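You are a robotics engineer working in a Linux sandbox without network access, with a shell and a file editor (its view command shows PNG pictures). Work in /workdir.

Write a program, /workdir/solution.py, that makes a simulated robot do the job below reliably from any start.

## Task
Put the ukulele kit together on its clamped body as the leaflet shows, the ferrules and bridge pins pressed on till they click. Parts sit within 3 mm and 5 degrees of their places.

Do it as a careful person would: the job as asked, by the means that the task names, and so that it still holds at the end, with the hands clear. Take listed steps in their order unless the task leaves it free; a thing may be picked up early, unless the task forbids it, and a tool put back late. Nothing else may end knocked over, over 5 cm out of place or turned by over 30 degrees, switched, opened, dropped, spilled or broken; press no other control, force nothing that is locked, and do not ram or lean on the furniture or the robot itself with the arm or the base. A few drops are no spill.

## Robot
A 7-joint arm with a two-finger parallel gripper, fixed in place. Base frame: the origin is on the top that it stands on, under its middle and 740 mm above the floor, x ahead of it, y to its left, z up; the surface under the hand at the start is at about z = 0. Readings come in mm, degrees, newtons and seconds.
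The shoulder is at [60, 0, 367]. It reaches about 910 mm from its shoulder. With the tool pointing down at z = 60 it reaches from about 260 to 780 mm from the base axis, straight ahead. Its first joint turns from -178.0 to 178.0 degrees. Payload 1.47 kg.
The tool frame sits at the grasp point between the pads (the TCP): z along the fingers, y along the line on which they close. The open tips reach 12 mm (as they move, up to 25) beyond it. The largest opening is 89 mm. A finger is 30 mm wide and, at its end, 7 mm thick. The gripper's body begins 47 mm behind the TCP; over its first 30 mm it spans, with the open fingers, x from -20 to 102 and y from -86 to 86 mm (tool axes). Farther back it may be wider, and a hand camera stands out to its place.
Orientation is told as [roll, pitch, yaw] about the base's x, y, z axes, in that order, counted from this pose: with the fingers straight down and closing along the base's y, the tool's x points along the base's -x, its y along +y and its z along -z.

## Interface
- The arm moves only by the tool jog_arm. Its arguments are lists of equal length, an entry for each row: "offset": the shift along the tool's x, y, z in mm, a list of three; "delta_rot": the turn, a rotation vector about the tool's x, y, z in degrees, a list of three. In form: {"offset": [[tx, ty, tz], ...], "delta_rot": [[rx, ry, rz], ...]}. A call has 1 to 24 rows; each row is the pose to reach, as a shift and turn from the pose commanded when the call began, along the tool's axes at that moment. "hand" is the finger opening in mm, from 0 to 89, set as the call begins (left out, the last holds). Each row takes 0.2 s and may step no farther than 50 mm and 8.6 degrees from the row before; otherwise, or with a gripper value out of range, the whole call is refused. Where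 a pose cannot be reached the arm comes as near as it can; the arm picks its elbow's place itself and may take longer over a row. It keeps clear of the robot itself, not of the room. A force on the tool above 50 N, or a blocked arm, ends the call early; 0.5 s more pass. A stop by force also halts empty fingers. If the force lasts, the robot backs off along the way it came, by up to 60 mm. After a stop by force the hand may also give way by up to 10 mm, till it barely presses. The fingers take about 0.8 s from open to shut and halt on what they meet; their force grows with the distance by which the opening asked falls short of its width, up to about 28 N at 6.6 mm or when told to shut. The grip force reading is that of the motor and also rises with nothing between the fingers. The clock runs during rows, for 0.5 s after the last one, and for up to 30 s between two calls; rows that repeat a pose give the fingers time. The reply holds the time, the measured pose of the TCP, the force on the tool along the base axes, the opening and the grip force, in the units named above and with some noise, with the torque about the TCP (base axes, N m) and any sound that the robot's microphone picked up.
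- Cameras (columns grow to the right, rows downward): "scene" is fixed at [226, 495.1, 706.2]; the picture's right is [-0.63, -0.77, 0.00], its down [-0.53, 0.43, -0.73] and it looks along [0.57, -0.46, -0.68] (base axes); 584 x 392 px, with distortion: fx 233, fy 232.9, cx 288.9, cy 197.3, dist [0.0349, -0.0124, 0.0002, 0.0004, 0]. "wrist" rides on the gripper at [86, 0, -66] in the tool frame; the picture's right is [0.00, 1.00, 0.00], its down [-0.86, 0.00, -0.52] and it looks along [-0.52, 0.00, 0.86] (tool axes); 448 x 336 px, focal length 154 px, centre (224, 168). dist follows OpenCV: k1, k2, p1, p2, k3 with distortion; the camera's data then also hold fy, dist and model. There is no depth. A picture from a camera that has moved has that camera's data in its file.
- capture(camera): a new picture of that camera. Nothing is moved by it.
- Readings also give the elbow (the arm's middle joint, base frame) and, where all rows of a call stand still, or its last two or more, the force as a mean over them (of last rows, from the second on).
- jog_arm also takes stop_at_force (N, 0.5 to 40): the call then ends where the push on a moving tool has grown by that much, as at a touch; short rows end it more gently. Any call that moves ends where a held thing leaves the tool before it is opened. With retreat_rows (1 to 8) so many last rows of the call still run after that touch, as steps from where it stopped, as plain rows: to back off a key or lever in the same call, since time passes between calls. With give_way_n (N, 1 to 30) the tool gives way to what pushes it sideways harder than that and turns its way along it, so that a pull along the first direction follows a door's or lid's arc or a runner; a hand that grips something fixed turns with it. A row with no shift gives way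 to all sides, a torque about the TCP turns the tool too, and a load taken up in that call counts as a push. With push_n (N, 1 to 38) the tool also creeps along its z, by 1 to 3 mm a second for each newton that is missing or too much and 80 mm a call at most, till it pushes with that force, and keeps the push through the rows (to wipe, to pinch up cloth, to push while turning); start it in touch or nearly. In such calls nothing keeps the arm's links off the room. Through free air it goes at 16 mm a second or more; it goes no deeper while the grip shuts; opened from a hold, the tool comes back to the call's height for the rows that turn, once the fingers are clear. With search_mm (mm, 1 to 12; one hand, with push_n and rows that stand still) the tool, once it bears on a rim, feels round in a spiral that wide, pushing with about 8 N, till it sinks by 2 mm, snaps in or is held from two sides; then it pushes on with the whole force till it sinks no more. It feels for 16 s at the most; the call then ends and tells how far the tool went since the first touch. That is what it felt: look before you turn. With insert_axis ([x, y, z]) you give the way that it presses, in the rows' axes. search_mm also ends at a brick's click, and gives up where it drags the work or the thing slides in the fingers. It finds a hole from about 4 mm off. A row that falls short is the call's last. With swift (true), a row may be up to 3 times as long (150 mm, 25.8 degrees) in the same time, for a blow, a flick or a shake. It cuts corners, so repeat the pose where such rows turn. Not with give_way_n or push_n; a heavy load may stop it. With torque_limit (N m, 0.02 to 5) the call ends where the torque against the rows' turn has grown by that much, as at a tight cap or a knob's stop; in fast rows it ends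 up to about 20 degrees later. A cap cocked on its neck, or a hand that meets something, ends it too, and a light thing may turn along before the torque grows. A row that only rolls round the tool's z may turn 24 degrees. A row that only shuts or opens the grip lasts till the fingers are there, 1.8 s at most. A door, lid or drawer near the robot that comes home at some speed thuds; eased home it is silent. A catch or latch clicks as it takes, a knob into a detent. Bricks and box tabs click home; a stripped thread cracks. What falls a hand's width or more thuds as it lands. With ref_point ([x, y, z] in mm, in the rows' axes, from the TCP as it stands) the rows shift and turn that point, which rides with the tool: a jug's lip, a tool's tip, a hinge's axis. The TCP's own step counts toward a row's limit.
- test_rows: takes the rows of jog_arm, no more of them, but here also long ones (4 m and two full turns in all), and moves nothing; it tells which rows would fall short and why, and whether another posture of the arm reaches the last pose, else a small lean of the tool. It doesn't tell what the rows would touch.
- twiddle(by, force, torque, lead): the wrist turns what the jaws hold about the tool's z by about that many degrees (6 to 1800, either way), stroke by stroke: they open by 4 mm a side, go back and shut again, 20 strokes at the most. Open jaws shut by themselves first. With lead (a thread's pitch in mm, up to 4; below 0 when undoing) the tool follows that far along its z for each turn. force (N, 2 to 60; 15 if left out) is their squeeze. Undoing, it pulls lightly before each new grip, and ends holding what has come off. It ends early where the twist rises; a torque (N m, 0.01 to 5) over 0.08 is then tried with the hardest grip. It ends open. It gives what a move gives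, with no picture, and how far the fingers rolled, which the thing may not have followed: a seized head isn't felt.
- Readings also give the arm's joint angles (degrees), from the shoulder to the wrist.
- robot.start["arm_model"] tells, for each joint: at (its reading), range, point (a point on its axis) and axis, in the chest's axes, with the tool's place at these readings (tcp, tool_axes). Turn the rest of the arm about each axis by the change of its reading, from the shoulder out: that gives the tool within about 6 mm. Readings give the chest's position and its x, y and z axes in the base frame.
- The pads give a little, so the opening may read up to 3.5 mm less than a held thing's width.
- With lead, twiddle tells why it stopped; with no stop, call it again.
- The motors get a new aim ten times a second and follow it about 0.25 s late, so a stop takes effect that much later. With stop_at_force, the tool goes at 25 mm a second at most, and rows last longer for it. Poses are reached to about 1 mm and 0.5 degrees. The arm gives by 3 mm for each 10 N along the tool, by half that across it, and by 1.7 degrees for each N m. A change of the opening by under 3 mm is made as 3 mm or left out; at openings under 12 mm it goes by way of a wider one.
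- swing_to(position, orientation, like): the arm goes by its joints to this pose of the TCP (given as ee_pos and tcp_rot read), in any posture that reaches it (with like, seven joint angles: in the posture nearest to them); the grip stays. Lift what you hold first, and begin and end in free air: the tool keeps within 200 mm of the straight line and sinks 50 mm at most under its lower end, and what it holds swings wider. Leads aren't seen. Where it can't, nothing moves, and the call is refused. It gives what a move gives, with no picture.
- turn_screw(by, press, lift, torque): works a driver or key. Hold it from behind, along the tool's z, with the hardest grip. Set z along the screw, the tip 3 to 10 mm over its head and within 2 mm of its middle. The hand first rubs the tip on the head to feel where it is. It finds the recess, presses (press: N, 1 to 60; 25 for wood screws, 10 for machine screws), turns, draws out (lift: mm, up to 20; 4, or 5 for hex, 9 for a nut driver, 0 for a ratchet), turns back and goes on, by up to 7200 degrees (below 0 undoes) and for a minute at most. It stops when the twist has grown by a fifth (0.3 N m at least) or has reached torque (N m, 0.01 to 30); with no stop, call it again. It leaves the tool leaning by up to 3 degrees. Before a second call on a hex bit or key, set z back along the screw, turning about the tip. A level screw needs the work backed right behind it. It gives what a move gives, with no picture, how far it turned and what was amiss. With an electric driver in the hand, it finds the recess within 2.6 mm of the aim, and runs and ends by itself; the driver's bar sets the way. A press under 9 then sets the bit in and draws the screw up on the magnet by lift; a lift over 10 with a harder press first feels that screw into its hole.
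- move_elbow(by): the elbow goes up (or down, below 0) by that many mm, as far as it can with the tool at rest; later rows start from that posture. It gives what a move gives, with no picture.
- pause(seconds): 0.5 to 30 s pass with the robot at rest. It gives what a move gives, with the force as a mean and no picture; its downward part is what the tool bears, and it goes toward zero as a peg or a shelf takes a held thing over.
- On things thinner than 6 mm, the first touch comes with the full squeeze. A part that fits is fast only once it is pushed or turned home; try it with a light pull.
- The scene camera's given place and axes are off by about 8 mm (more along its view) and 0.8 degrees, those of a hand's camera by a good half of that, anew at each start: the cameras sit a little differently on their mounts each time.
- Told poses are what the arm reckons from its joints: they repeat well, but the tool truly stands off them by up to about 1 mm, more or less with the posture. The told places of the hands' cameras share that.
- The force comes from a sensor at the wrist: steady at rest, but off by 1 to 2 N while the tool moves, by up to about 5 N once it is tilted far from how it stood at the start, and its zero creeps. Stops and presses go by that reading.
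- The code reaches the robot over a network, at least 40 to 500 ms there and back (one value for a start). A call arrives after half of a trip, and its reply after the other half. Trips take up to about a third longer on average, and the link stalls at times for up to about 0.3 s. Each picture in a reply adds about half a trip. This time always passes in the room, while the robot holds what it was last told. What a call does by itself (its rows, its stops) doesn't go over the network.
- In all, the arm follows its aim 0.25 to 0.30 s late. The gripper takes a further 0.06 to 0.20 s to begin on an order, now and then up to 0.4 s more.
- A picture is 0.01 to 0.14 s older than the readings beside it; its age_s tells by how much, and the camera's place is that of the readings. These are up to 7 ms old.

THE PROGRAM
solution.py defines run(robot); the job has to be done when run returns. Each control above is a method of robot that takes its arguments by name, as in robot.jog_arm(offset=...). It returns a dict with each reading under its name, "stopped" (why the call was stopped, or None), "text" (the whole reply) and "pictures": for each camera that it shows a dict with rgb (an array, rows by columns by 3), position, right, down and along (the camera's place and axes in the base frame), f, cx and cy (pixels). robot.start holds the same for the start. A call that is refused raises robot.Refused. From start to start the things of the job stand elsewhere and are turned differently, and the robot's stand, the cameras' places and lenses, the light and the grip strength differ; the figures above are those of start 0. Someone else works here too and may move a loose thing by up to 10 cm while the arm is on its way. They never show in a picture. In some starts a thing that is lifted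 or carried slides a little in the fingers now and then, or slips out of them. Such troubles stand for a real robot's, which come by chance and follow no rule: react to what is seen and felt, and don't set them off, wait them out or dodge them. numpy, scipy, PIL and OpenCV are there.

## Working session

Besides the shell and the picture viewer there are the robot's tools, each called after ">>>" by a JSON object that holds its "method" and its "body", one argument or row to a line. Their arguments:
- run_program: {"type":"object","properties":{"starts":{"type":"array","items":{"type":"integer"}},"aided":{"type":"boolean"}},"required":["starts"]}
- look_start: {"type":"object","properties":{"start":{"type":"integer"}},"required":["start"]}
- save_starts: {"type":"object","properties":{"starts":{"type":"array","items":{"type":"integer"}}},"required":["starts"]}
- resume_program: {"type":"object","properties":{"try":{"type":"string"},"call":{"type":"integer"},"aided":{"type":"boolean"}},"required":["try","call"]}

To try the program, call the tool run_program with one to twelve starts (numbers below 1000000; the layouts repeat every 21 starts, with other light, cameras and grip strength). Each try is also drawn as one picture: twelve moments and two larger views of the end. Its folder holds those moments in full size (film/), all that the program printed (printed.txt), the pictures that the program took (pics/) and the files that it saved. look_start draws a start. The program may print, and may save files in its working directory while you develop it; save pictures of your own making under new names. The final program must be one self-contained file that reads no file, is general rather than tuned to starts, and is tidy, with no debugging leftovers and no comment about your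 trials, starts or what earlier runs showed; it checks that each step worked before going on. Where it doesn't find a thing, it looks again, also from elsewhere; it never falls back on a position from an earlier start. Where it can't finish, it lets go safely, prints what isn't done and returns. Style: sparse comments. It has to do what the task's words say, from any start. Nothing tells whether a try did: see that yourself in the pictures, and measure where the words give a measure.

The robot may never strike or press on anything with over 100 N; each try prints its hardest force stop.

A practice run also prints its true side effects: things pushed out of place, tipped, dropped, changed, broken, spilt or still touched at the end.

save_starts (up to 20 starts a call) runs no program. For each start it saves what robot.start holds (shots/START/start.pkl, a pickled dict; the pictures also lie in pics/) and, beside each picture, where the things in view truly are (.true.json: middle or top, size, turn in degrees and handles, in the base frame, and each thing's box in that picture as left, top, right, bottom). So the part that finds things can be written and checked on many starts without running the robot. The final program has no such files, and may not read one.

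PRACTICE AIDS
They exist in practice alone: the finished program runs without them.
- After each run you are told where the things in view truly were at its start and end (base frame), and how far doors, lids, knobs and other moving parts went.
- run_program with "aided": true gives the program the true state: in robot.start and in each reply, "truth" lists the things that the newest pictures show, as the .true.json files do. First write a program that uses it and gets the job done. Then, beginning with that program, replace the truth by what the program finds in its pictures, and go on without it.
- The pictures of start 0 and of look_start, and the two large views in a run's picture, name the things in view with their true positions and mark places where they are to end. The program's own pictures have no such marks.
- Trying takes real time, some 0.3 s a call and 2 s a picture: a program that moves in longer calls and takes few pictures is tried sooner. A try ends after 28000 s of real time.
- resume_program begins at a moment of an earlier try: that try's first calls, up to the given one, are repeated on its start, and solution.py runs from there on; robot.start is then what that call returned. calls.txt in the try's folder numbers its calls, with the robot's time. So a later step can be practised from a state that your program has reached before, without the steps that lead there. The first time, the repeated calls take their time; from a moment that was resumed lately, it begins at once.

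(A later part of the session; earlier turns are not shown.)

```bash
cd /workdir && cat src/p3_vision.py
```

```text
# ---------------------------------------------------------------- seeing

def camera_pose(picture):
    pose = at(*picture["position"])
    u, _, vt = np.linalg.svd(np.array([picture["right"], picture["down"], picture["along"]]).T)
    pose[:3, :3] = u @ vt
    return pose


class View:
    """A picture with its camera's pose and the things that are known to block its sight."""

    def __init__(self, picture, correction=np.eye(4)):
        self.rgb = picture["rgb"].astype(np.float32)
        self.light = (self.rgb / 255) ** 2.2
        self.focal = picture["f"]
        self.centre = np.array([picture["cx"], picture["cy"]]) - 0.5
        self.distortion = picture.get("dist", (0, 0))
        self.size = np.array(self.rgb.shape[1::-1])
        self.told = camera_pose(picture)
        self.pose = self.told @ correction
        self.blockers = []
        self.tool = None

    def pixels(self, local):
        flat = local[..., :2] / np.maximum(local[..., 2:], 1)
        r2 = np.minimum((flat ** 2).sum(-1, keepdims=True), 4)
        return flat * (1 + self.distortion[0] * r2 + self.distortion[1] * r2 ** 2) * self.focal + self.centre

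    def sees(self, points, margin=3):
        local = apply(inv(self.pose), points)
        uv = self.pixels(local)
        seen = (local[:, 2] > 15) & (uv >= margin).all(1) & (uv <= self.size - 1 - margin).all(1)
        seen[seen] = ~hidden_by(self.blockers, self.pose[:3, 3], points[seen])
        return seen

    def sample(self, image, points):
        uv = self.pixels(apply(inv(self.pose), points)).astype(np.float32)
        grid = uv.reshape(-1, uv.shape[-2], 2)
        out = cv2.remap(image, grid[..., 0], grid[..., 1], cv2.INTER_LINEAR, borderMode=cv2.BORDER_REPLICATE)
        return out.reshape(*uv.shape[:-1], -1)

    def colours(self):
        """Warmth, redness and brightness, all relative to the table top."""
        log = np.log(cv2.GaussianBlur(self.rgb, (0, 0), 0.6) + 4)
        hues = np.dstack([log[..., 0] - log[..., 2], log[..., 0] - log[..., 1], log.mean(2)])
        lit = hues[hues[..., 2] > 3.6]
        table = lit[lit[:, 0] < np.percentile(lit[:, 0], 3) + 0.15]
        return hues - np.median(table, axis=0).astype(np.float32)

    def match(self, group, pose, reach):
        """Finds the picture's edge beside each visible sample; errors are in pixels, outwards."""
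        camera = inv(pose) @ self.pose
        point, along = group["point"], group["along"]
        sight = unit(camera[:3, 3] - point)
        face, wall = (sight * group["face"]).sum(1) > 0, (sight * group["wall"]).sum(1) > 0
        flank = unit(np.cross(along, sight)) * group["radius"][:, None]
        is_round = group["radius"] != 0
        outward = np.where(is_round[:, None], flank, np.where(face[:, None], group["wall"], group["face"]))
        point = point + flank
        use = (is_round | (face != wall) | (group["rim"] & face)) & self.sees(apply(pose, point), 5)
        point, along, outward, beyond = point[use], along[use], outward[use], group["beyond"][use]
        if not use.any():
            return None

        to_camera = inv(camera)
        local = apply(to_camera, point)
        uv = self.pixels(local)
        tangent = unit(self.pixels(apply(to_camera, point + 0.1 * along)) - uv)
        normal = tangent[:, ::-1] * (-1, 1)
        normal *= np.sign(((self.pixels(apply(to_camera, point + 0.1 * outward)) - uv) * normal).sum(1))[:, None]

        steps = np.arange(-reach - 2, reach + 2.01, 0.25)
        profile = 0
        for aside in (-0.7, 0, 0.7):
            grid = ((uv + aside * tangent)[:, None] + normal[:, None] * steps[:, None]).astype(np.float32)
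            profile = profile + cv2.remap(self.light, grid[..., 0], grid[..., 1], cv2.INTER_CUBIC,
                                          borderMode=cv2.BORDER_REPLICATE) / 3
        fall = -4 * gaussian_filter1d(255 * np.maximum(profile, 0) ** (1 / 2.2), 2.4, axis=1, order=1)
        strength = np.linalg.norm(fall, axis=2)
        peak = np.zeros(strength.shape, bool)
        peak[:, 1:-1] = (strength[:, 1:-1] >= strength[:, 2:]) & (strength[:, 1:-1] > strength[:, :-2])
        merit = strength * peak * (fall.sum(2) * beyond[:, None] >= 0) * (np.abs(steps) <= reach + 0.25)
        rows = np.arange(len(uv))
        best = (merit * np.exp(-0.85 * (steps / reach) ** 2)).argmax(1)

        # Blur mixes light, not grey levels, so the edge is placed in linear light.
        slope = np.linalg.norm(gaussian_filter1d(profile, 2.4, axis=1, order=1), axis=2)
        near = np.abs(np.arange(len(steps)) - best[:, None]) <= 3
        top = np.clip((slope * near).argmax(1), 1, len(steps) - 2)
        a, b, c = (slope[rows, top + k] for k in (-1, 0, 1))
        error = steps[top] + 0.25 * np.clip(0.5 * (a - c) / np.minimum(a - 2 * b + c, -1e-9), -1, 1)

        pull = np.c_[normal, -(normal * local[:, :2]).sum(1) / local[:, 2]] * self.focal / local[:, 2:]
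        contrast = merit[rows, best]
        return Match(error, contrast ** 2 / (contrast ** 2 + 30), np.sign(fall[rows, best].sum(1)),
                     point, pull @ camera[:3, :3].T, -np.c_[pull, np.radians(np.cross(local, pull))])

    def support(self, group, pose, tolerance=0.8):
        """The number of visible samples, and how many of them lie on an edge."""
        found = self.match(group, pose, 2)
        if found is None:
            return 0, 0
        return len(found.error), int(((np.abs(found.error) < tolerance) & (found.weight > 0.35)).sum())


Match = namedtuple("Match", "error weight sign point pull camera_pull")
Fit = namedtuple("Fit", "pose share count doubt correction")

ON_TABLE = (8, 8, 1.0, 0.1, 0.1, 5)
FINE, WIDE = (3, 2, 1.5, 1.5), (8, 6, 4, 3, 2, 1.5, 1.5)


def refine(group, views, guess, spread=ON_TABLE, reaches=FINE, pivot=(0, 0, 0), calibrate=False):
    """Fits an edge model to the views. spread is the guess's uncertainty along and about its own axes.

    With calibrate, the camera's offset on its mount is fitted too.
    """
    slack = (0.15,) * 3 + (0.05,) * 3 if len(views) > 1 else (1e-3,) * 6
    mount = (4,) * 3 + (0.5,) * 3 if calibrate else (1e-3,) * 6
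    prior = np.r_[spread, 0.15, mount, np.tile(slack, len(views))] ** -2.0
    state, normal = np.zeros(len(prior)), np.diag(prior)
    pivot = np.array(pivot, float)
    poses = [view.pose for view in views]

    def posed():
        for k, view in enumerate(views):
            view.pose = poses[k] @ twist(state[7:13] + state[13 + 6 * k:19 + 6 * k])
        return guess @ at(*pivot) @ twist(state) @ at(*-pivot)

    for reach in reaches:
        pose, rows, errors, weights = posed(), [], [], []
        for k, view in enumerate(views):
            found = view.match(group, pose, reach)
            if found is not None:
                row = np.zeros((len(found.error), len(prior)))
                row[:, :7] = np.c_[found.pull, np.radians(np.cross(found.point - pivot, found.pull)), found.sign]
                row[:, 7:13] = row[:, 13 + 6 * k:19 + 6 * k] = found.camera_pull
                rows.append(row)
                errors.append(found.error - found.sign * state[6])
                weights.append(found.weight / 0.4 ** 2)
        if not rows:
            break
        rows, errors, weights = np.concatenate(rows), np.concatenate(errors), np.concatenate(weights)
        step = np.zeros(len(prior))
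        for scale in reach / np.array([1, 2, 3, 4, 5]):
            weighted = rows.T * (weights / (1 + ((errors - rows @ step) / scale) ** 2))
            normal = weighted @ rows + np.diag(prior)
            step = np.linalg.solve(normal, weighted @ errors - prior * state)
        state += step
    pose = posed()
    count, good = np.sum([view.support(group, pose) for view in views], axis=0)
    for view, original in zip(views, poses):
        view.pose = original
    return Fit(pose, good / max(count, 1), count, np.sqrt(np.diag(np.linalg.inv(normal)))[:6], twist(state[7:13]))


def support(group, views, pose, tolerance=0.8):
    count, good = np.sum([view.support(group, pose, tolerance) for view in views], axis=0)
    return good / max(count, 1)


def tone_map(colours, tone):
    warm, red, bright = np.moveaxis(colours, -1, 0)
    thing, mahogany = ramp(warm, 0.1, 0.35), ramp(red, 0.5, 0.68)
    if tone == "mahogany":
        return mahogany
    if tone == "rosewood":
        return ramp(warm, 0.2, 0.42) * ramp(warm, 0.95, 0.75) * (0.5 + 0.5 * ramp(bright, 0.1, -0.3))
    if tone == "spruce":
        return 0.5 * ramp(warm - red, 0.1, 0.45) * (1 - mahogany) + 0.5 * ramp(bright, -0.6, 0.4)
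    if tone == "maple":
        return thing * (1 - mahogany) * (0.5 + 0.5 * ramp(bright, -0.6, -0.1))
    if tone == "beech":
        return 0.5 * thing + 0.5 * ramp(warm, 0.6, 0.9) * (1 - mahogany)
    if tone == "brass":
        return ramp(warm - red, 0.6, 0.9)
    return ramp(warm, 0.08, 0.2) * ramp(warm, 0.7, 0.55) * ramp(bright, -0.3, 0.1)


def top_view(views, tone, frame, half, cell):
    """The tone on the frame's plane, from whichever view sees each cell best; NaN where none does."""
    u, v = (np.arange(-h, h + 1e-6, cell) for h in half)
    ground = apply(frame, np.stack(np.meshgrid(u, v, [0.0]), -1)[:, :, 0])
    out, best = np.full(ground.shape[:2], np.nan, np.float32), np.full(ground.shape[:2], np.inf)
    for view in views:
        distance = np.linalg.norm(ground - view.pose[:3, 3], axis=2)
        better = view.sees(ground.reshape(-1, 3), 1).reshape(best.shape) & (distance < best)
        out[better] = view.sample(tone_map(view.colours(), tone), ground)[..., 0][better]
        best[better] = distance[better]
    return out


def candidates(part, views, frame, half, cell=2.0, count=4, margin=10.0):
    """Level poses on the frame's plane where the part's footprint stands out, best first."""
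    tone = top_view(views, part.tone, frame, half, cell)
    known = ~np.isnan(tone)
    tone = np.where(known, tone, 0.3).astype(np.float32)
    outline = np.array(part.outline, float)
    middle = (outline.min(0) + outline.max(0)) / 2
    radii = np.linalg.norm(outline - middle, axis=1)
    size = int((radii.max() + margin) / cell) + 2
    is_round = len(outline) > 8 and np.ptp(radii) < 1
    score, angle = np.full(tone.shape, -1.0, np.float32), np.zeros(tone.shape)
    for yaw in np.arange(0, 360, 360 if is_round else np.clip(np.degrees(2.5 * cell / radii.max()), 3, 15)):
        inside = np.zeros((2 * size + 1,) * 2, np.uint8)
        corners = (outline - middle) @ at(yaw=yaw)[:2, :2].T / cell + size
        cv2.fillPoly(inside, [np.round(corners * 16).astype(np.int32)], 1, shift=4)
        around = (cv2.distanceTransform(1 - inside, cv2.DIST_L2, 3) * cell <= margin) & (inside == 0)
        core = (cv2.distanceTransform(inside, cv2.DIST_L2, 3) * cell <= 2.5 * margin) & (inside == 1)
        response = cv2.filter2D(tone, -1, (core / core.sum() - around / around.sum()).astype(np.float32),
                                borderType=cv2.BORDER_REPLICATE)
        angle[response > score] = yaw
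        score = np.maximum(score, response)
    found = []
    for _ in range(count):
        row, column = np.unravel_index(score.argmax(), score.shape)
        pose = frame @ at(column * cell - half[0], row * cell - half[1], 0, angle[row, column]) @ at(*-middle)
        found.append((float(score[row, column]), pose))
        cv2.circle(score, (int(column), int(row)), int(min(radii.max(), 40) / cell) + 1, -1.0, -1)
    return found
```

```bash
cd /workdir && cat src/p4_arm.py src/p5_job.py dev_survey.py
```

```text
# ---------------------------------------------------------------- moving

SHOULDER = np.array([60.0, 0.0, 367.0])
OWN_BOXES = [box((-140, 137), (-130, 221), (80, 100)), box((-100, 100), (-100, 100), (0, 80)),
             box((10, 110), (-50, 50), (100, 430)), box((-135, -65), (135, 205), (100, 1200))]
WRIST_BOXES = [box((40, 112), (-25, 25), (-100, -50)), box((-42, 42), (-42, 42), (-280, -150))]


def cloud(boxes, step=14.0):
    """Points on the boxes' surfaces."""
    out = []
    for b in boxes:
        axes = [np.linspace(-1, 1, int(min(2 * h / step, 12)) + 2) for h in b.half]
        grid = np.stack(np.meshgrid(*axes), -1).reshape(-1, 3)
        out.append(apply(b.pose, grid[np.abs(grid).max(1) == 1] * b.half))
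    return np.concatenate(out)


def hand_cloud(opening):
    palm, *fingers = hand_boxes(opening)
    return np.r_[cloud(fingers, 9), cloud([palm] + WRIST_BOXES, 30)]


def polar(pose, near=180.0):
    """Bearing, radius, height, yaw counted from the bearing, and lean of a tool pose."""
    dx, dy, _ = pose[:3, 3] - SHOULDER
    bearing, yaw = np.degrees(np.arctan2(dy, dx)), yaw_of(pose @ DOWN)
    lean = rotvec_of(at(yaw=-yaw) @ pose @ DOWN)
    return np.array([bearing, np.hypot(dx, dy), pose[2, 3], near + wrap(yaw - bearing - near), *lean[:2]])


def unpolar(p):
    return at(*SHOULDER[:2], 0, p[0]) @ at(p[1], 0, p[2], p[3]) @ turn([p[4], p[5], 0]) @ DOWN


def strain(pose):
    """0 for a comfortable tool pose, more towards the arm's limits, infinite beyond them."""
    wrist = apply(pose, -247 * Z) - SHOULDER
    radius = np.hypot(*wrist[:2])
    stretch, roll = np.hypot(radius - 76, wrist[2]), abs(polar(pose)[3] - 180)
    if stretch > 644 or radius < 168 or roll > 168:
        return np.inf
    return 3 * ramp(stretch, 615, 644) + 3 * ramp(radius, 205, 168) + 3 * ramp(roll, 135, 168)


def clearance(boxes, points, pose):
    world = apply(pose, points)
    middle = (world.min(0) + world.max(0)) / 2
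    reach = np.linalg.norm(world - middle, axis=1).max() + 40
    near = [b for b in boxes if box_distance([b], middle[None])[0] < reach]
    return min(world[:, 2].min(), box_distance(near, world).min())


def gap(a, b):
    """Distance and angle between two poses."""
    step = inv(a) @ b
    return np.linalg.norm(step[:3, 3]), np.linalg.norm(rotvec_of(step))


def straight(a, b, step=40.0):
    change = inv(a) @ b
    shift, rotvec = change[:3, 3], rotvec_of(change)
    count = int(max(np.linalg.norm(shift) / step, np.linalg.norm(rotvec) / 8)) + 1
    return [a @ twist(np.r_[shift, rotvec] * k / count) for k in range(1, count + 1)]


def arcs(corners):
    """Rows along straight lines in polar space, which keep the last joint within its range."""
    rows = []
    for a, b in zip(corners, corners[1:]):
        d = b - a
        length = np.linalg.norm([np.radians(d[0]) * max(a[1], b[1]), d[1], d[2]])
        angle = max(abs(d[0] + d[3]) + np.hypot(d[4], d[5]), abs(d[0]))
        if length > 0.05 or angle > 0.05:
            count = int(max(length / 42, angle / 8)) + 1
            rows += [unpolar(a + d * k / count) for k in range(1, count + 1)]
    return rows


class Arm:
    def __init__(self, robot):
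        self.robot = robot
        self.reading = robot.start
        self.aim = self.pose
        self.correction = np.eye(4)
        self.mounts = [inv(self.pose) @ camera_pose(robot.start["pictures"]["wrist"])]
        self.heard = []

    @property
    def pose(self):
        pose = at(*self.reading["ee_pos"])
        pose[:3, :3] = Rotation.from_euler("xyz", self.reading["tcp_rot"], degrees=True).as_matrix()
        return pose @ DOWN

    @property
    def width(self):
        return self.reading["width"]

    @property
    def force(self):
        return np.array(self.reading["contact_force"])

    @property
    def told_mount(self):
        first = self.mounts[0]
        changes = [np.r_[m[:3, 3], rotvec_of(m)] for m in (inv(first) @ m for m in self.mounts)]
        return first @ twist(np.median(changes, axis=0))

    @property
    def mount(self):
        return self.told_mount @ self.correction

    def take(self, reading):
        self.reading = reading
        self.heard += [line for line in reading["text"].splitlines() if "click" in line]
        distance, angle = gap(self.aim, self.pose)
        return distance < 3 and angle < 1.5

    def rows_for(self, poses):
        steps = [inv(self.aim) @ pose for pose in poses]
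        return {"offset": [s[:3, 3].round(3).tolist() for s in steps],
                "delta_rot": [rotvec_of(s).round(4).tolist() for s in steps]}

    def jog(self, poses, **options):
        """Runs through the poses; False if the arm was stopped or fell short."""
        while poses:
            count = min(len(poses), 20 if any(gap(self.aim, p)[1] > 160 for p in poses[:24]) else 24)
            rows, self.aim, poses = self.rows_for(poses[:count]), poses[count - 1], poses[count:]
            arrived = self.take(self.robot.jog_arm(**rows, **options))
            if self.reading["stopped"] or not arrived:
                self.aim = self.pose
                return False
        return True

    def line(self, goal, step=40.0, **options):
        return self.jog(straight(self.aim, goal, step), **options)

    def shift(self, offset, step=40.0, **options):
        return self.line(at(*offset) @ self.aim, step, **options)

    def wait(self, seconds=0.5):
        self.take(self.robot.pause(seconds=seconds))

    def fingers(self, opening):
        self.jog([self.aim] * 3, hand=float(opening))
        for _ in range(5):
            before = self.width
            self.wait()
            if abs(self.width - before) < 0.15:
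                break

    def here(self):
        return polar(self.aim, 180 - self.reading["joint angles"][6])

    def can_follow(self, corners):
        poses = []
        for a, b in zip(corners, corners[1:]):
            count = int(max(abs(b[0] - a[0]) / 30, abs(b[0] + b[3] - a[0] - a[3]) / 60)) + 1
            poses += [unpolar(a + (b - a) * k / count) for k in range(1, count + 1)]
        try:
            return "every row is in reach" in self.robot.test_rows(**self.rows_for(poses[:24]))["text"]
        except self.robot.Refused:
            return True

    def route(self, goal, boxes, points):
        """The lowest clear way to the goal, as polar corners."""
        a, b = self.here(), polar(goal)
        ends = [clearance(boxes, points, pose) for pose in (self.aim, goal)]
        lowest = min((points @ pose[2, :3]).min() for pose in (self.aim, goal))
        far = np.linalg.norm(self.aim[:2, 3] - goal[:2, 3]) > 110
        base = max(a[2], b[2], 100 - lowest if far else 0)
        best = None
        for rise, middle in itertools.product((0, 25, 60, 110, 170), (None, 330)):
            high = [np.r_[p[:2], base + rise, p[3:]] for p in (a, b)]
            if middle:
                high.insert(1, np.r_[(a[0] + b[0]) / 2, middle, base + rise, (a[3] + b[3]) / 2, 0, 0])
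            corners = [a, *high, b]
            room = min([clearance(boxes, points, pose) for pose in arcs(corners)] + ends)
            if room >= min(15, min(ends) - 0.5):
                return corners
            if best is None or room > best[0]:
                best = room, corners
        if best[0] < min(2, min(ends) - 5):
            raise Trouble("there is no clear way")
        return best[1]

    def travel(self, goal, boxes, points):
        if not self.jog(arcs(self.route(goal, boxes, points)) + [goal]):
            self.straighten()
            if not self.jog(arcs(self.route(goal, boxes, points)) + [goal]):
                raise Trouble("the arm could not get there")
        self.straighten()

    def straighten(self):
        """Brings the elbow back up when it has drifted to the side."""
        joints = self.reading["joint angles"]
        if abs(joints[2]) > 40 and abs(joints[6]) < 160:
            self.take(self.robot.move_elbow(by=400))

    def settle(self, goal, point=(0, 0, 0), within=0.25, hop=8.0):
        """Lands on the goal from above. The joints stick, so each correction needs a run-up."""
        aim = goal
        for _ in range(6):
            if not self.jog(straight(self.aim, at(z=hop) @ aim) + straight(at(z=hop) @ aim, aim, 4) + [aim] * 2):
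                return False
            miss = apply(goal, point) - apply(self.pose, point)
            spin = wrap(yaw_of(goal @ DOWN) - yaw_of(self.pose @ DOWN))
            if np.hypot(*miss[:2]) <= within and abs(miss[2]) < 0.7 and abs(spin) < 0.35:
                break
            centre = apply(aim, point)
            aim = at(*(centre + 0.8 * miss), spin * (abs(spin) > 0.25)) @ at(*-centre) @ aim
        return True

    def look(self):
        view = View(self.robot.capture(camera="wrist")["pictures"]["wrist"], self.correction)
        self.mounts.append(inv(self.pose) @ view.told)
        view.tool = view.told @ inv(self.told_mount)
        view.opening = self.width
        view.blockers = moved(view.pose @ inv(self.mount), hand_boxes(self.width, 1.5))
        return view


# ---------------------------------------------------------------- the job

# Behind the jig stand the leaflet, leaning back, and the wall.
BACKDROP = [box((-440, 200), (0, 200), (-20, 300), at(0, 175, -66) @ turn(X * -27)),
            box((-1000, 1000), (430, 600), (-66, 1200))]


class Bench:
    """Knows where things are, and looks for them."""

    def __init__(self, robot):
        self.robot = robot
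        self.arm = Arm(robot)
        self.body = None
        self.where = {}
        self.load = []

    def obstacles(self, without=None):
        boxes = list(OWN_BOXES)
        if self.body is not None:
            boxes += moved(self.body, BODY.boxes + BACKDROP)
        for key, (part, pose) in self.where.items():
            if key != without:
                boxes += moved(pose, part.boxes)
        return boxes

    def points(self, opening=None):
        hand = hand_cloud(self.arm.width if opening is None else opening)
        return np.r_[hand, cloud(self.load)] if self.load else hand

    def travel(self, goal):
        self.arm.travel(goal, self.obstacles(), self.points())

    def look(self):
        view = self.arm.look()
        view.blockers += OWN_BOXES[:3]
        return view

    def visit(self, options, room=10.0):
        """Goes to the cheapest of the (cost, tool pose) options that is clear and within reach."""
        here, boxes, points = self.arm.here(), self.obstacles(), self.points()
        ranked = sorted(((cost + strain(pose) + abs(polar(pose)[3] - here[3]) / 200, k)
                         for k, (cost, pose) in enumerate(options)))
        tests = 0
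        for cost, k in ranked:
            pose = options[k][1]
            if cost == np.inf or tests > 12:
                break
            if clearance(boxes, points, pose) < room:
                continue
            tests += 1
            try:
                if self.arm.can_follow(self.arm.route(pose, boxes, points)):
                    self.travel(pose)
                    return True
            except Trouble:
                continue
        return False

    def overlook(self, target, distance):
        """A picture of the target from about that far, as steep as the arm allows."""
        options, mount = [], self.arm.mount
        screens = OWN_BOXES + (moved(self.body, BODY.boxes[:2]) if self.body is not None else [])
        for yaw, pitch in itertools.product(range(0, 360, 20), (25, 12, 0, -15, -30)):
            tool = at(yaw=yaw) @ turn(Y * pitch) @ DOWN
            tool[:3, 3] = target - apply(tool @ mount, distance * unit(np.array([0, -0.25, 1])))
            eye = apply(tool, mount[:3, 3])
            hidden = hidden_by(screens, eye, target + 12 * Z + np.pad(disc(45, 6), ((0, 0), (0, 1)))).mean()
            options.append((abs(pitch - 12) / 15 + 6 * hidden, tool))
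        return self.look() if self.visit(options, 25) else None

    def find_body(self):
        region = at(350, 0, BODY.lies_at), (500, 850)
        views = [View(self.robot.start["pictures"]["scene"])]
        for spot in ((330, 0), (300, -350), (300, 350), None):
            for _, pose in candidates(BODY, views, *region, cell=3, count=3, margin=12):
                fit = refine(BODY.edges, views[-1:], pose, (10, 10, 5, 0.5, 0.5, 5))
                if fit.share > 0.7 and fit.count > 100:
                    self.body = at(*fit.pose[:2, 3], BODY.lies_at, yaw_of(fit.pose))
                    return
            if spot:
                view = self.overlook(np.array([*spot, 0.0]), 480)
                views = [view or View(self.robot.capture(camera="scene")["pictures"]["scene"])]
        raise Trouble("the ukulele's body was not found")

    def calibrate(self):
        """Measures how the hand camera sits on its mount, from views of the body all round."""
        middle = polar(self.body @ at(40, 0, 125) @ DOWN)
        middle[1] = np.clip(middle[1], 250, 620)
        rolls = [(50, 0), (115, 25), (180, 0), (180, -25), (245, 25), (310, 0)]
        views = []
        for roll, pitch in rolls[::1 if self.arm.here()[3] < 180 else -1]:
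            options = [(k, at(z=rise) @ unpolar([*middle[:3], roll + aside, 0, pitch * share]))
                       for k, (share, rise, aside) in enumerate(itertools.product((1, 0.5), (0, 40), (0, -20, 20)))]
            if self.visit(options, 15):
                views.append(self.look())
        if len(views) < 3:
            raise Trouble("the body could not be seen from enough sides")
        rough = self.body
        for view in views:
            _, guess = candidates(BODY, [view], self.body, (200, 140), count=1)[0]
            fit = refine(BODY.edges, [view], guess, (8, 8, 5, 0.5, 0.5, 3), WIDE)
            if fit.share > 0.7:
                rough = at(*fit.pose[:2, 3], BODY.lies_at, yaw_of(fit.pose))
                break
        fit = refine(BODY.edges, views, rough, (8, 8, 0.6, 0.15, 0.15, 3), (12, 10) + WIDE, calibrate=True)
        if fit.share < 0.7:
            raise Trouble("the hand camera could not be calibrated")
        self.body, self.arm.correction = fit.pose, fit.correction
        return views, fit

    def spot(self, part, views, centre, half):
        """The part's pose within the given region, or None."""
        frame = at(*centre[:2], part.lies_at, yaw_of(self.body))
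        best = None
        for score, pose in candidates(part, views, frame, half):
            seeing = [v for v in views if v.sees(apply(pose, part.edges["point"])).mean() > 0.4]
            if score < 0.25 or not seeing:
                continue
            seeing.sort(key=lambda v: np.linalg.norm(v.pose[:3, 3] - pose[:3, 3]))
            middle = np.r_[(np.min(part.outline, 0) + np.max(part.outline, 0)) / 2, 0]
            for flip in (0, 180):
                guess = pose @ at(*middle, flip) @ at(*-middle)
                fit = refine(part.edges, seeing[:1], guess, reaches=(5, 4) + FINE, pivot=middle)
                if fit.share > 0.6 and (best is None or score + fit.share > best[0]):
                    best = score + fit.share, fit.pose

    def survey(self, parts):
        views = []
        for x, y in ((270, 40), (-120, -50), (-400, -30))[::1]:
            view = self.overlook(apply(self.body, (x, y, -65)), 360)
            views += [view] if view else []
        for part in parts:
            pose = self.spot(part, views, apply(self.body, (-80, 0, 0)), (600, 360))
            if pose is not None:
                self.where[part.name] = part, pose
        return views

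def run(robot):
    import pickle,time
    np.set_printoptions(suppress=True,precision=2,linewidth=200)
    b=Bench(robot); b.find_body()
    b.arm.shift([0,0,max(0,330-b.arm.pose[2,3])])
    views,fit=b.calibrate(); c=fit.correction
    print('cal',len(views),round(fit.share,2),c[:3,3],rotvec_of(c),'body',b.body[:3,3],round(yaw_of(b.body),2),round(tilt_of(b.body),2),b.arm.reading['joint angles'])
    sv=b.survey([NECK,FRETBOARD,BRIDGE,ROSETTE,HOLDER])
    for k,(p,T) in b.where.items(): print(k,(T@at(-139.8 if p is NECK else 0))[:3,3],round(yaw_of(T),1),end='; ')
    pickle.dump(dict(cal=[v.__dict__ for v in views],sv=[v.__dict__ for v in sv],body=b.body,c=c),open('d.pkl','wb'))
    print(b.arm.reading['joint angles'])
    b.arm.fingers(20); g=[(0,at(*apply(b.body,(60,0,40)),y)@DOWN) for y in range(0,360,45)]
    b.visit(g); b.arm.shift([0,0,-20],1,stop_at_force=2); b.arm.wait(); print('touch',b.arm.pose[2,3]-25.5,b.arm.force)
    b.arm.shift([0,0,40])
```

View /workdir/start0/pics/000_scene.png

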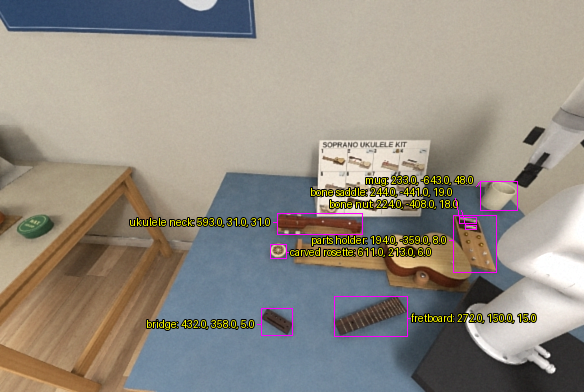

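```bash
cd /workdir && cat mont.py meas.py sc.py && ls runs runs/* | head -80 && cat shots/0/pics/*scene*.true.json | head -c 5000
```

```text
import sys,cv2,numpy as np
def mont(files,cols,out,scale=1.0,labels=None):
    ims=[cv2.imread(f) if isinstance(f,str) else f for f in files]
    ims=[cv2.resize(i,None,fx=scale,fy=scale,interpolation=cv2.INTER_CUBIC if scale>1 else cv2.INTER_AREA) for i in ims]
    h=max(i.shape[0] for i in ims);w=max(i.shape[1] for i in ims)
    rows=(len(ims)+cols-1)//cols
    M=np.zeros((rows*h,cols*w,3),np.uint8)
    for k,i in enumerate(ims):
        r,c=divmod(k,cols);M[r*h:r*h+i.shape[0],c*w:c*w+i.shape[1]]=i
        if labels: cv2.putText(M,str(labels[k]),(c*w+4,r*h+16),0,0.5,(0,255,255),1,cv2.LINE_AA)
    cv2.imwrite(out,M)
if __name__=='__main__':
    mont(sys.argv[4:],int(sys.argv[1]),sys.argv[3],float(sys.argv[2]),[f.split('/')[-1] for f in sys.argv[4:]])
from ba import *
from mont import mont
H3=np.array([-1.93,-2.5,1.63,0.08,-0.11,-0.4]); CC=(223.5,167.5)
def views(dirs,h=H3):
    V=load(dirs)
    for v in V.values(): v['C'],v['M']=cam(v,h)
    return V
def ortho(v,o,yaw,xr,yr,z,s,ticks=10,gain=1):
    xs=np.arange(xr[0],xr[1],1/s);ys=np.arange(yr[1],yr[0],-1/s)
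    X,Y=np.meshgrid(xs,ys);P=np.stack([X,Y,np.full_like(X,z)],-1)@Rz(yaw).T+[o[0],o[1],0]
    uv=proj(P,v['C'],v['M'],F,CC).astype(np.float32)
    im=cv2.remap(v['rgb'][:,:,::-1].copy(),uv[...,0],uv[...,1],cv2.INTER_CUBIC)
    if gain!=1: im=(255*(im/255.)**(1/gain)).astype(np.uint8)
    if ticks:
        for x in range(int(np.ceil(xr[0]/ticks))*ticks,int(xr[1]),ticks):
            for y in range(int(np.ceil(yr[0]/ticks))*ticks,int(yr[1]),ticks):
                cv2.circle(im,(int(round((x-xr[0])*s)),int(round((yr[1]-y)*s))),1,(0,255,0),-1)
            cv2.putText(im,str(x),(int((x-xr[0])*s)-8,im.shape[0]-4),0,0.35,(0,255,255),1,cv2.LINE_AA)
        for y in range(int(np.ceil(yr[0]/ticks))*ticks,int(yr[1]),ticks): cv2.putText(im,str(y),(0,int((yr[1]-y)*s)+4),0,0.35,(0,255,255),1,cv2.LINE_AA)
    return im
def sweep(vs,o,yaw,xr,yr,zs,s=2):
    out=[]
    for z in zs:
        ims=[cv2.cvtColor(ortho(v,o,yaw,xr,yr,z,s,0),cv2.COLOR_BGR2GRAY).astype(float) for v in vs]
        ims=[(i-i.mean())/(i.std()+1e-6) for i in ims]
        out.append(np.var(ims,axis=0).mean())
    k=int(np.argmin(out)); return zs[k],out[k]
import pickle,numpy as np,cv2,json
from lib0 import *
from mont import mont
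def projs(pic,P):
    M=np.array([pic['right'],pic['down'],pic['along']]).T
    x=(P-pic['position'])@M; z=x[...,2:]; n=x[...,:2]/np.maximum(z,1)
    r2=(n**2).sum(-1,keepdims=True); d=pic.get('dist',np.zeros(5))
    uv=n*(1+d[0]*r2+d[1]*r2**2)*pic['f']+[pic['cx']-.5,pic['cy']-.5]
    uv[(z[...,0]<1)|(r2[...,0]>3.5)]=-1
    return uv
def top(pic,z,s=2):
    xs=np.arange(-150,900,s);ys=np.arange(-850,850,s)
    X,Y=np.meshgrid(xs,ys,indexing='ij');uv=projs(pic,np.stack([X,Y,np.full(X.shape,z)],-1).astype(float)).astype(np.float32)
    return cv2.remap(pic['rgb'],uv[...,0],uv[...,1],cv2.INTER_LINEAR)
def truth(i):
    T={}
    for c in ('scene','wrist'):
        for t in json.load(open(f'/workdir/shots/{i}/pics/000_{c}.true.json'))['things']: T[t['name']]=t
    return T
def body_template(s=2):
    half=np.array([(-73,0),(-73,15),(-69,40),(-58,57),(-35,64),(-15,60),(5,54),(20,53),(40,59),(60,71),(85,83),(108,86),(135,79),(155,62),(164,35),(167,0)])
    return np.r_[half,half[::-1]*[1,-1]]
if __name__=='__main__':
    out={}
    for i in range(20):
        d=pickle.load(open(f'shots/{i}/start.pkl','rb'));pic=d['pictures']['scene']
        im=top(pic,65).astype(np.float32); g=np.log(im+8); f=np.clip((g[...,1]-g[...,2])/0.3,-1,1)*0.5+np.clip(g[...,1]-np.median(g[...,1][im[...,1]>0]),-.7,.7)
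        best=(-9,)
        for yaw in range(0,360,2):
            P=body_template()@Rz(yaw)[:2,:2].T; t=np.zeros((200,200),np.uint8)
            cv2.fillPoly(t,[np.round(P[:,::-1]/2+100).astype(np.int32)],1); cv2.circle(t,(100,100),11,0,-1)
            T=cv2.GaussianBlur(t.astype(np.float32),(0,0),1)-cv2.GaussianBlur(t.astype(np.float32),(0,0),4)
            r=cv2.filter2D(f,-1,T); k=np.unravel_index(np.argmax(r),r.shape)
            if r[k]>best[0]: best=(r[k],k[0]*2-150,k[1]*2-850,yaw)
        out[i]=best[1:]; o=np.array(best[1:3]);yaw=best[3];Rr=Rz(yaw)[:2,:2]
        T=truth(i)
        print(i,np.round(best),'base',np.round((np.array([60,0])-o)@Rr),' '.join(f"{n.split()[-1][:4]}{np.round((np.array(t['centre'][:2])-o)@Rr).astype(int)}{(t['yaw']-yaw+180)%360-180:.0f}" for n,t in T.items() if n.split()[-1] in 'neck fretboard bridge rosette nut leaflet mug'.split()))
    pickle.dump(out,open('jig0.pkl','wb'))
runs:
002_start1
003_start3
004_start3
005_start3
006_start18
007_start13
008_start1
008_start11
008_start13

runs/002_start1:
pics

runs/003_start3:
calls.txt
film
film.png
l0.pkl
l0.png
l_00.pkl
l_00.png
l_01.pkl
l_01.png
l_02.pkl
l_02.png
l_03.pkl
l_03.png
l_10.pkl
l_10.png
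l_11.pkl
l_11.png
l_12.pkl
l_12.png
l_13.pkl
l_13.png
l_20.pkl
l_20.png
l_21.pkl
l_21.png
l_22.pkl
l_22.png
l_23.pkl
l_23.png
pics
printed.txt
solution.py

runs/004_start3:
br.pkl
br.png
calls.txt
fb1.pkl
fb1.png
fb2.pkl
fb2.png
film
film.png
hold1.pkl
hold1.png
hold2.pkl
hold2.png
jig1.pkl
jig1.png
jig2.pkl
jig2.png
jig3.pkl
jig3.png
l_00.pkl
l_00.png
l_01.pkl
l_01.png
l_02.pkl
l_02.png
l_03.pkl
l_03.png
l_10.pkl
l_10.png
l_11.pkl
l_11.png
{"time_s": 0.0, "things": [{"name": "ukulele neck", "centre": [593.0, 31.0, 31.0], "size": [314.0, 99.0, 49.0], "yaw": -135.0, "tilt": 0, "foot_top_z": [6.0, 55.0], "box": [277, 213, 362, 234]}, {"name": "fretboard", "centre": [272.0, 150.0, 15.0], "size": [209.0, 45.0, 5.0], "yaw": -111.0, "tilt": 0, "foot_top_z": [12.0, 17.0], "box": [334, 296, 407, 336]}, {"name": "bridge", "centre": [432.0, 358.0, 5.0], "size": [30.0, 84.0, 9.0], "yaw": -69.0, "tilt": 0, "foot_top_z": [0.0, 9.0], "box": [261, 308, 292, 335]}, {"name": "carved rosette", "centre": [611.0, 213.0, 6.0], "size": [54.0, 54.0, 12.0], "yaw": -114.0, "tilt": 0, "foot_top_z": [0.0, 12.0], "box": [270, 244, 286, 258]}, {"name": "bone nut", "centre": [224.0, -408.0, 18.0], "size": [6.0, 35.0, 10.0], "yaw": -59.0, "tilt": 0, "foot_top_z": [13.0, 24.0], "box": [465, 225, 476, 229]}, {"name": "bone saddle", "centre": [244.0, -441.0, 19.0], "size": [3.0, 54.0, 12.0], "yaw": -59.0, "tilt": 0, "foot_top_z": [13.0, 25.0], "box": [459, 217, 476, 223]}, {"name": "parts holder", "centre": [194.0, -359.0, 8.0], "size": [84.0, 228.0, 16.0], "yaw": -149.0, "tilt": 0, "foot_top_z": [0.0, 16.0], "box": [453, 215, 496, 272]}, {"name": "mug", "centre": [233.0, -643.0, 48.0], "size": [116.0, 78.0, 95.0], "yaw": -45.0, "tilt": 0, "foot_top_z": [0.0, 95.0], "handles": [[271.0, -681.0, 56.0]], "box":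 [480, 181, 517, 210]}]}
```

```bash
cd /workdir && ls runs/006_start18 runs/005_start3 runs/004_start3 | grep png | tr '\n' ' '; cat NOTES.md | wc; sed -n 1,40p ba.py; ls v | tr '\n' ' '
```

```text
br.png fb1.png fb2.png film.png hold1.png hold2.png jig1.png jig2.png jig3.png l_00.png l_01.png l_02.png l_03.png l_10.png l_11.png l_12.png l_13.png l_20.png l_21.png l_22.png l_23.png neck1.png neck2.png neck3.png over1.png over2.png ros.png body_0.png body_1.png body_2.png body_3.png body_4.png body_5.png body_6.png body_7.png br_0.png br_1.png br_2.png br_3.png dow_0.png dow_1.png dow_2.png dow_3.png fb_0.png fb_1.png fb_2.png fb_3.png fer_0.png fer_1.png fer_2.png fer_3.png film.png head_0.png head_1.png head_2.png head_3.png heel_0.png heel_1.png heel_2.png heel_3.png mid_0.png mid_1.png mid_2.png mid_3.png mort_0.png mort_1.png mort_2.png mort_3.png nut_0.png nut_1.png nut_2.png nut_3.png pin_0.png pin_1.png pin_2.png pin_3.png ros_0.png ros_1.png ros_2.png ros_3.png film.png      35     760    5143
import glob,pickle,numpy as np,cv2,sys
from lib0 import *
from scipy.optimize import least_squares
np.set_printoptions(suppress=True,precision=2,linewidth=160)
def load(dirs):
    V={}
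    for d in dirs:
        for f in sorted(glob.glob(d+'/*.pkl')):
            x=pickle.load(open(f,'rb'));p=x['pic']
            M=np.array([p['right'],p['down'],p['along']]).T; u,_,vt=np.linalg.svd(M)
            V[d.split('/')[-1][:3]+f.split('/')[-1][:-4]]=dict(rgb=p['rgb'],C=np.array(p['position']),M=u@vt,ee=np.array(x['ee']),R=rpy2R(x['rot']))
    return V
F=153.8
def cam(v,h):
    return v['C']+v['M']@h[:3], v['M']@Rot.from_rotvec(h[3:6],degrees=True).as_matrix()
def proj(X,C,M,f=F,c=(224,168)):
    x=(X-C)@M; return x[...,:2]/x[...,2:]*f+c
def ray(uv,M,f=F,c=(224,168)):
    d=np.c_[(uv-c)/f,np.ones(len(uv))]@M.T; return d/np.linalg.norm(d,axis=1)[:,None]
if __name__=='__main__':
    V=load(sys.argv[1:]); names=list(V)
    sift=cv2.SIFT_create(contrastThreshold=0.03,enable_precise_upscale=True)
    for v in V.values():
        g=cv2.cvtColor(v['rgb'],cv2.COLOR_RGB2GRAY)
        m=np.full(g.shape,255,np.uint8); m[200:]=0
        k,d=sift.detectAndCompute(g,m); v['k']=np.array([x.pt for x in k]); v['d']=d
    bf=cv2.BFMatcher(); pairs=[]
    for i,a in enumerate(names):
        for b in names[i+1:]:
            A_,B=V[a],V[b]
            base=np.linalg.norm(A_['C']-B['C'])
            if base<25 or base>300: continue
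            ms=[m for m,n in bf.knnMatch(A_['d'],B['d'],k=2) if m.distance<0.7*n.distance]
            if len(ms)<5: continue
            ua=A_['k'][[m.queryIdx for m in ms]];ub=B['k'][[m.trainIdx for m in ms]]
            ra,rb=ray(ua,A_['M']),ray(ub,B['M']); n=np.cross(ra,rb); s=np.linalg.norm(n,axis=1); t=B['C']-A_['C']
            la=(np.cross(t,rb)*n).sum(1)/s**2; X=A_['C']+ra*la[:,None]
            ok=(np.abs(n@t/s)<10)&(la>60)&(la<500)&(X[:,2]>-15)&(s>0.1)
            if ok.sum()>=5: pairs.append((a,b,ua[ok],ub[ok],la[ok]))
    print(len(pairs),sum(len(p[2]) for p in pairs))
a.png b.png c.png 
```

```bash
cd /workdir && d=runs/006_start18; python3 mont.py 3 1.0 v/a.png $d/head_0.png $d/mid_0.png $d/heel_0.png $d/fb_0.png $d/br_0.png $d/ros_0.png $d/fer_0.png $d/pin_0.png $d/nut_0.png
```

```text
[ WARN:0@0.007] global loadsave.cpp:275 findDecoder imread_('runs/006_start18/head_0.png'): can't open/read file: check file path/integrity
[ WARN:0@0.007] global loadsave.cpp:275 findDecoder imread_('runs/006_start18/mid_0.png'): can't open/read file: check file path/integrity
[ WARN:0@0.007] global loadsave.cpp:275 findDecoder imread_('runs/006_start18/heel_0.png'): can't open/read file: check file path/integrity
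[ WARN:0@0.007] global loadsave.cpp:275 findDecoder imread_('runs/006_start18/fb_0.png'): can't open/read file: check file path/integrity
[ WARN:0@0.007] global loadsave.cpp:275 findDecoder imread_('runs/006_start18/br_0.png'): can't open/read file: check file path/integrity
[ WARN:0@0.007] global loadsave.cpp:275 findDecoder imread_('runs/006_start18/ros_0.png'): can't open/read file: check file path/integrity
[ WARN:0@0.007] global loadsave.cpp:275 findDecoder imread_('runs/006_start18/fer_0.png'): can't open/read file: check file path/integrity
[ WARN:0@0.007] global loadsave.cpp:275 findDecoder imread_('runs/006_start18/pin_0.png'): can't open/read file: check file path/integrity
[ WARN:0@0.007] global loadsave.cpp:275 findDecoder imread_('runs/006_start18/nut_0.png'): can't open/read file: check file path/integrity
Traceback (most recent call last):
  File "/workdir/mont.py", line 13, in <module>
    mont(sys.argv[4:],int(sys.argv[1]),sys.argv[3],float(sys.argv[2]),[f.split('/')[-1] for f in sys.argv[4:]])
    ~~~~^^^^^^^^^^^^^^^^^^^^^^^^^^^^^^^^^^^^^^^^^^^^^^^^^^^^^^^^^^^^^^^^^^^^^^^^^^^^^^^^^^^^^^^^^^^^^^^^^^^^^^^
  File "/workdir/mont.py", line 4, in mont
    ims=[cv2.resize(i,None,fx=scale,fy=scale,interpolation=cv2.INTER_CUBIC if scale>1 else cv2.INTER_AREA) for i in ims]
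         ~~~~~~~~~~^^^^^^^^^^^^^^^^^^^^^^^^^^^^^^^^^^^^^^^^^^^^^^^^^^^^^^^^^^^^^^^^^^^^^^^^^^^^^^^^^^^^^^^
cv2.error: OpenCV(4.12.0) /io/opencv/modules/imgproc/src/resize.cpp:4208: error: (-215:Assertion failed) !ssize.empty() in function 'resize'
```

View /workdir/v/a.png

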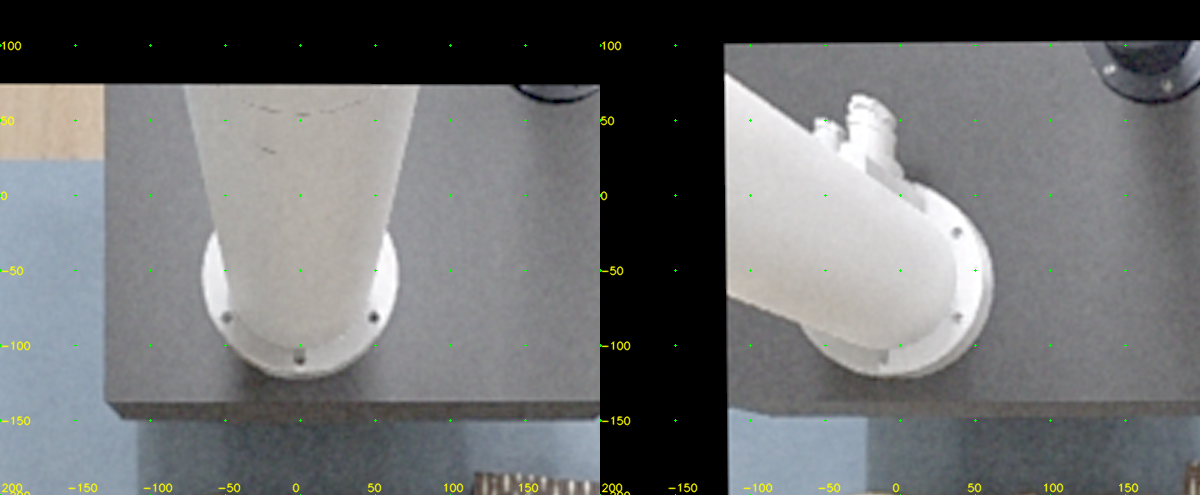

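```bash
cd /workdir && ls runs/005_start3 | head -3; ls runs/006_start18 | head -5;  d=runs/005_start3; ls $d/*.png | wc -l; ls runs/006_start18/*.png | wc -l; for d in runs/005_start3 runs/006_start18; do ls $d/head_0.png; done
```

```text
body_0.pkl
body_0.png
body_1.pkl
body_0.pkl
body_1.pkl
body_2.pkl
br_o0.pkl
br_o1.pkl
53
1
runs/005_start3/head_0.pngls: cannot access 'runs/006_start18/head_0.png': No such file or directory
```

```bash
cd /workdir && ls runs/006_start18 | tr '\n' ' '; d=runs/005_start3; python3 mont.py 3 1.0 v/a.png $d/head_0.png $d/mid_0.png $d/heel_0.png $d/fb_0.png $d/br_0.png $d/ros_0.png $d/fer_0.png $d/pin_0.png $d/nut_0.png
```

```text
body_0.pkl body_1.pkl body_2.pkl br_o0.pkl br_o1.pkl br_o2.pkl br_o3.pkl br_t0.pkl br_t1.pkl br_t2.pkl br_t3.pkl calls.txt dow_o0.pkl dow_o2.pkl dow_o3.pkl dow_t0.pkl dow_t2.pkl fb_0.pkl fb_1.pkl fb_2.pkl fb_3.pkl fb_5.pkl fer_o0.pkl fer_o1.pkl fer_o2.pkl fer_t0.pkl fer_t1.pkl fer_t2.pkl film film.png hand_0.pkl hand_12.pkl hand_20.pkl hand_30.pkl hand_40.pkl hand_60.pkl hand_8.pkl hand_89.pkl head_o1.pkl head_o2.pkl head_t0.pkl heel_o0.pkl heel_o1.pkl heel_o2.pkl heel_t0.pkl heel_t1.pkl heel_t2.pkl mid_o0.pkl mid_o1.pkl mid_o2.pkl mid_t0.pkl mid_t1.pkl mid_t2.pkl mort_o0.pkl mort_o1.pkl mort_o2.pkl mort_o3.pkl mort_t0.pkl mort_t1.pkl mort_t2.pkl mort_t3.pkl nut_o0.pkl nut_o1.pkl nut_o2.pkl nut_t0.pkl nut_t1.pkl nut_t2.pkl pics pin_o0.pkl pin_o1.pkl pin_o2.pkl pin_t0.pkl pin_t1.pkl printed.txt rest_0.pkl rest_1.pkl rest_2.pkl ros_o0.pkl ros_o1.pkl ros_o2.pkl ros_t0.pkl ros_t1.pkl ros_t2.pkl solution.py 
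```

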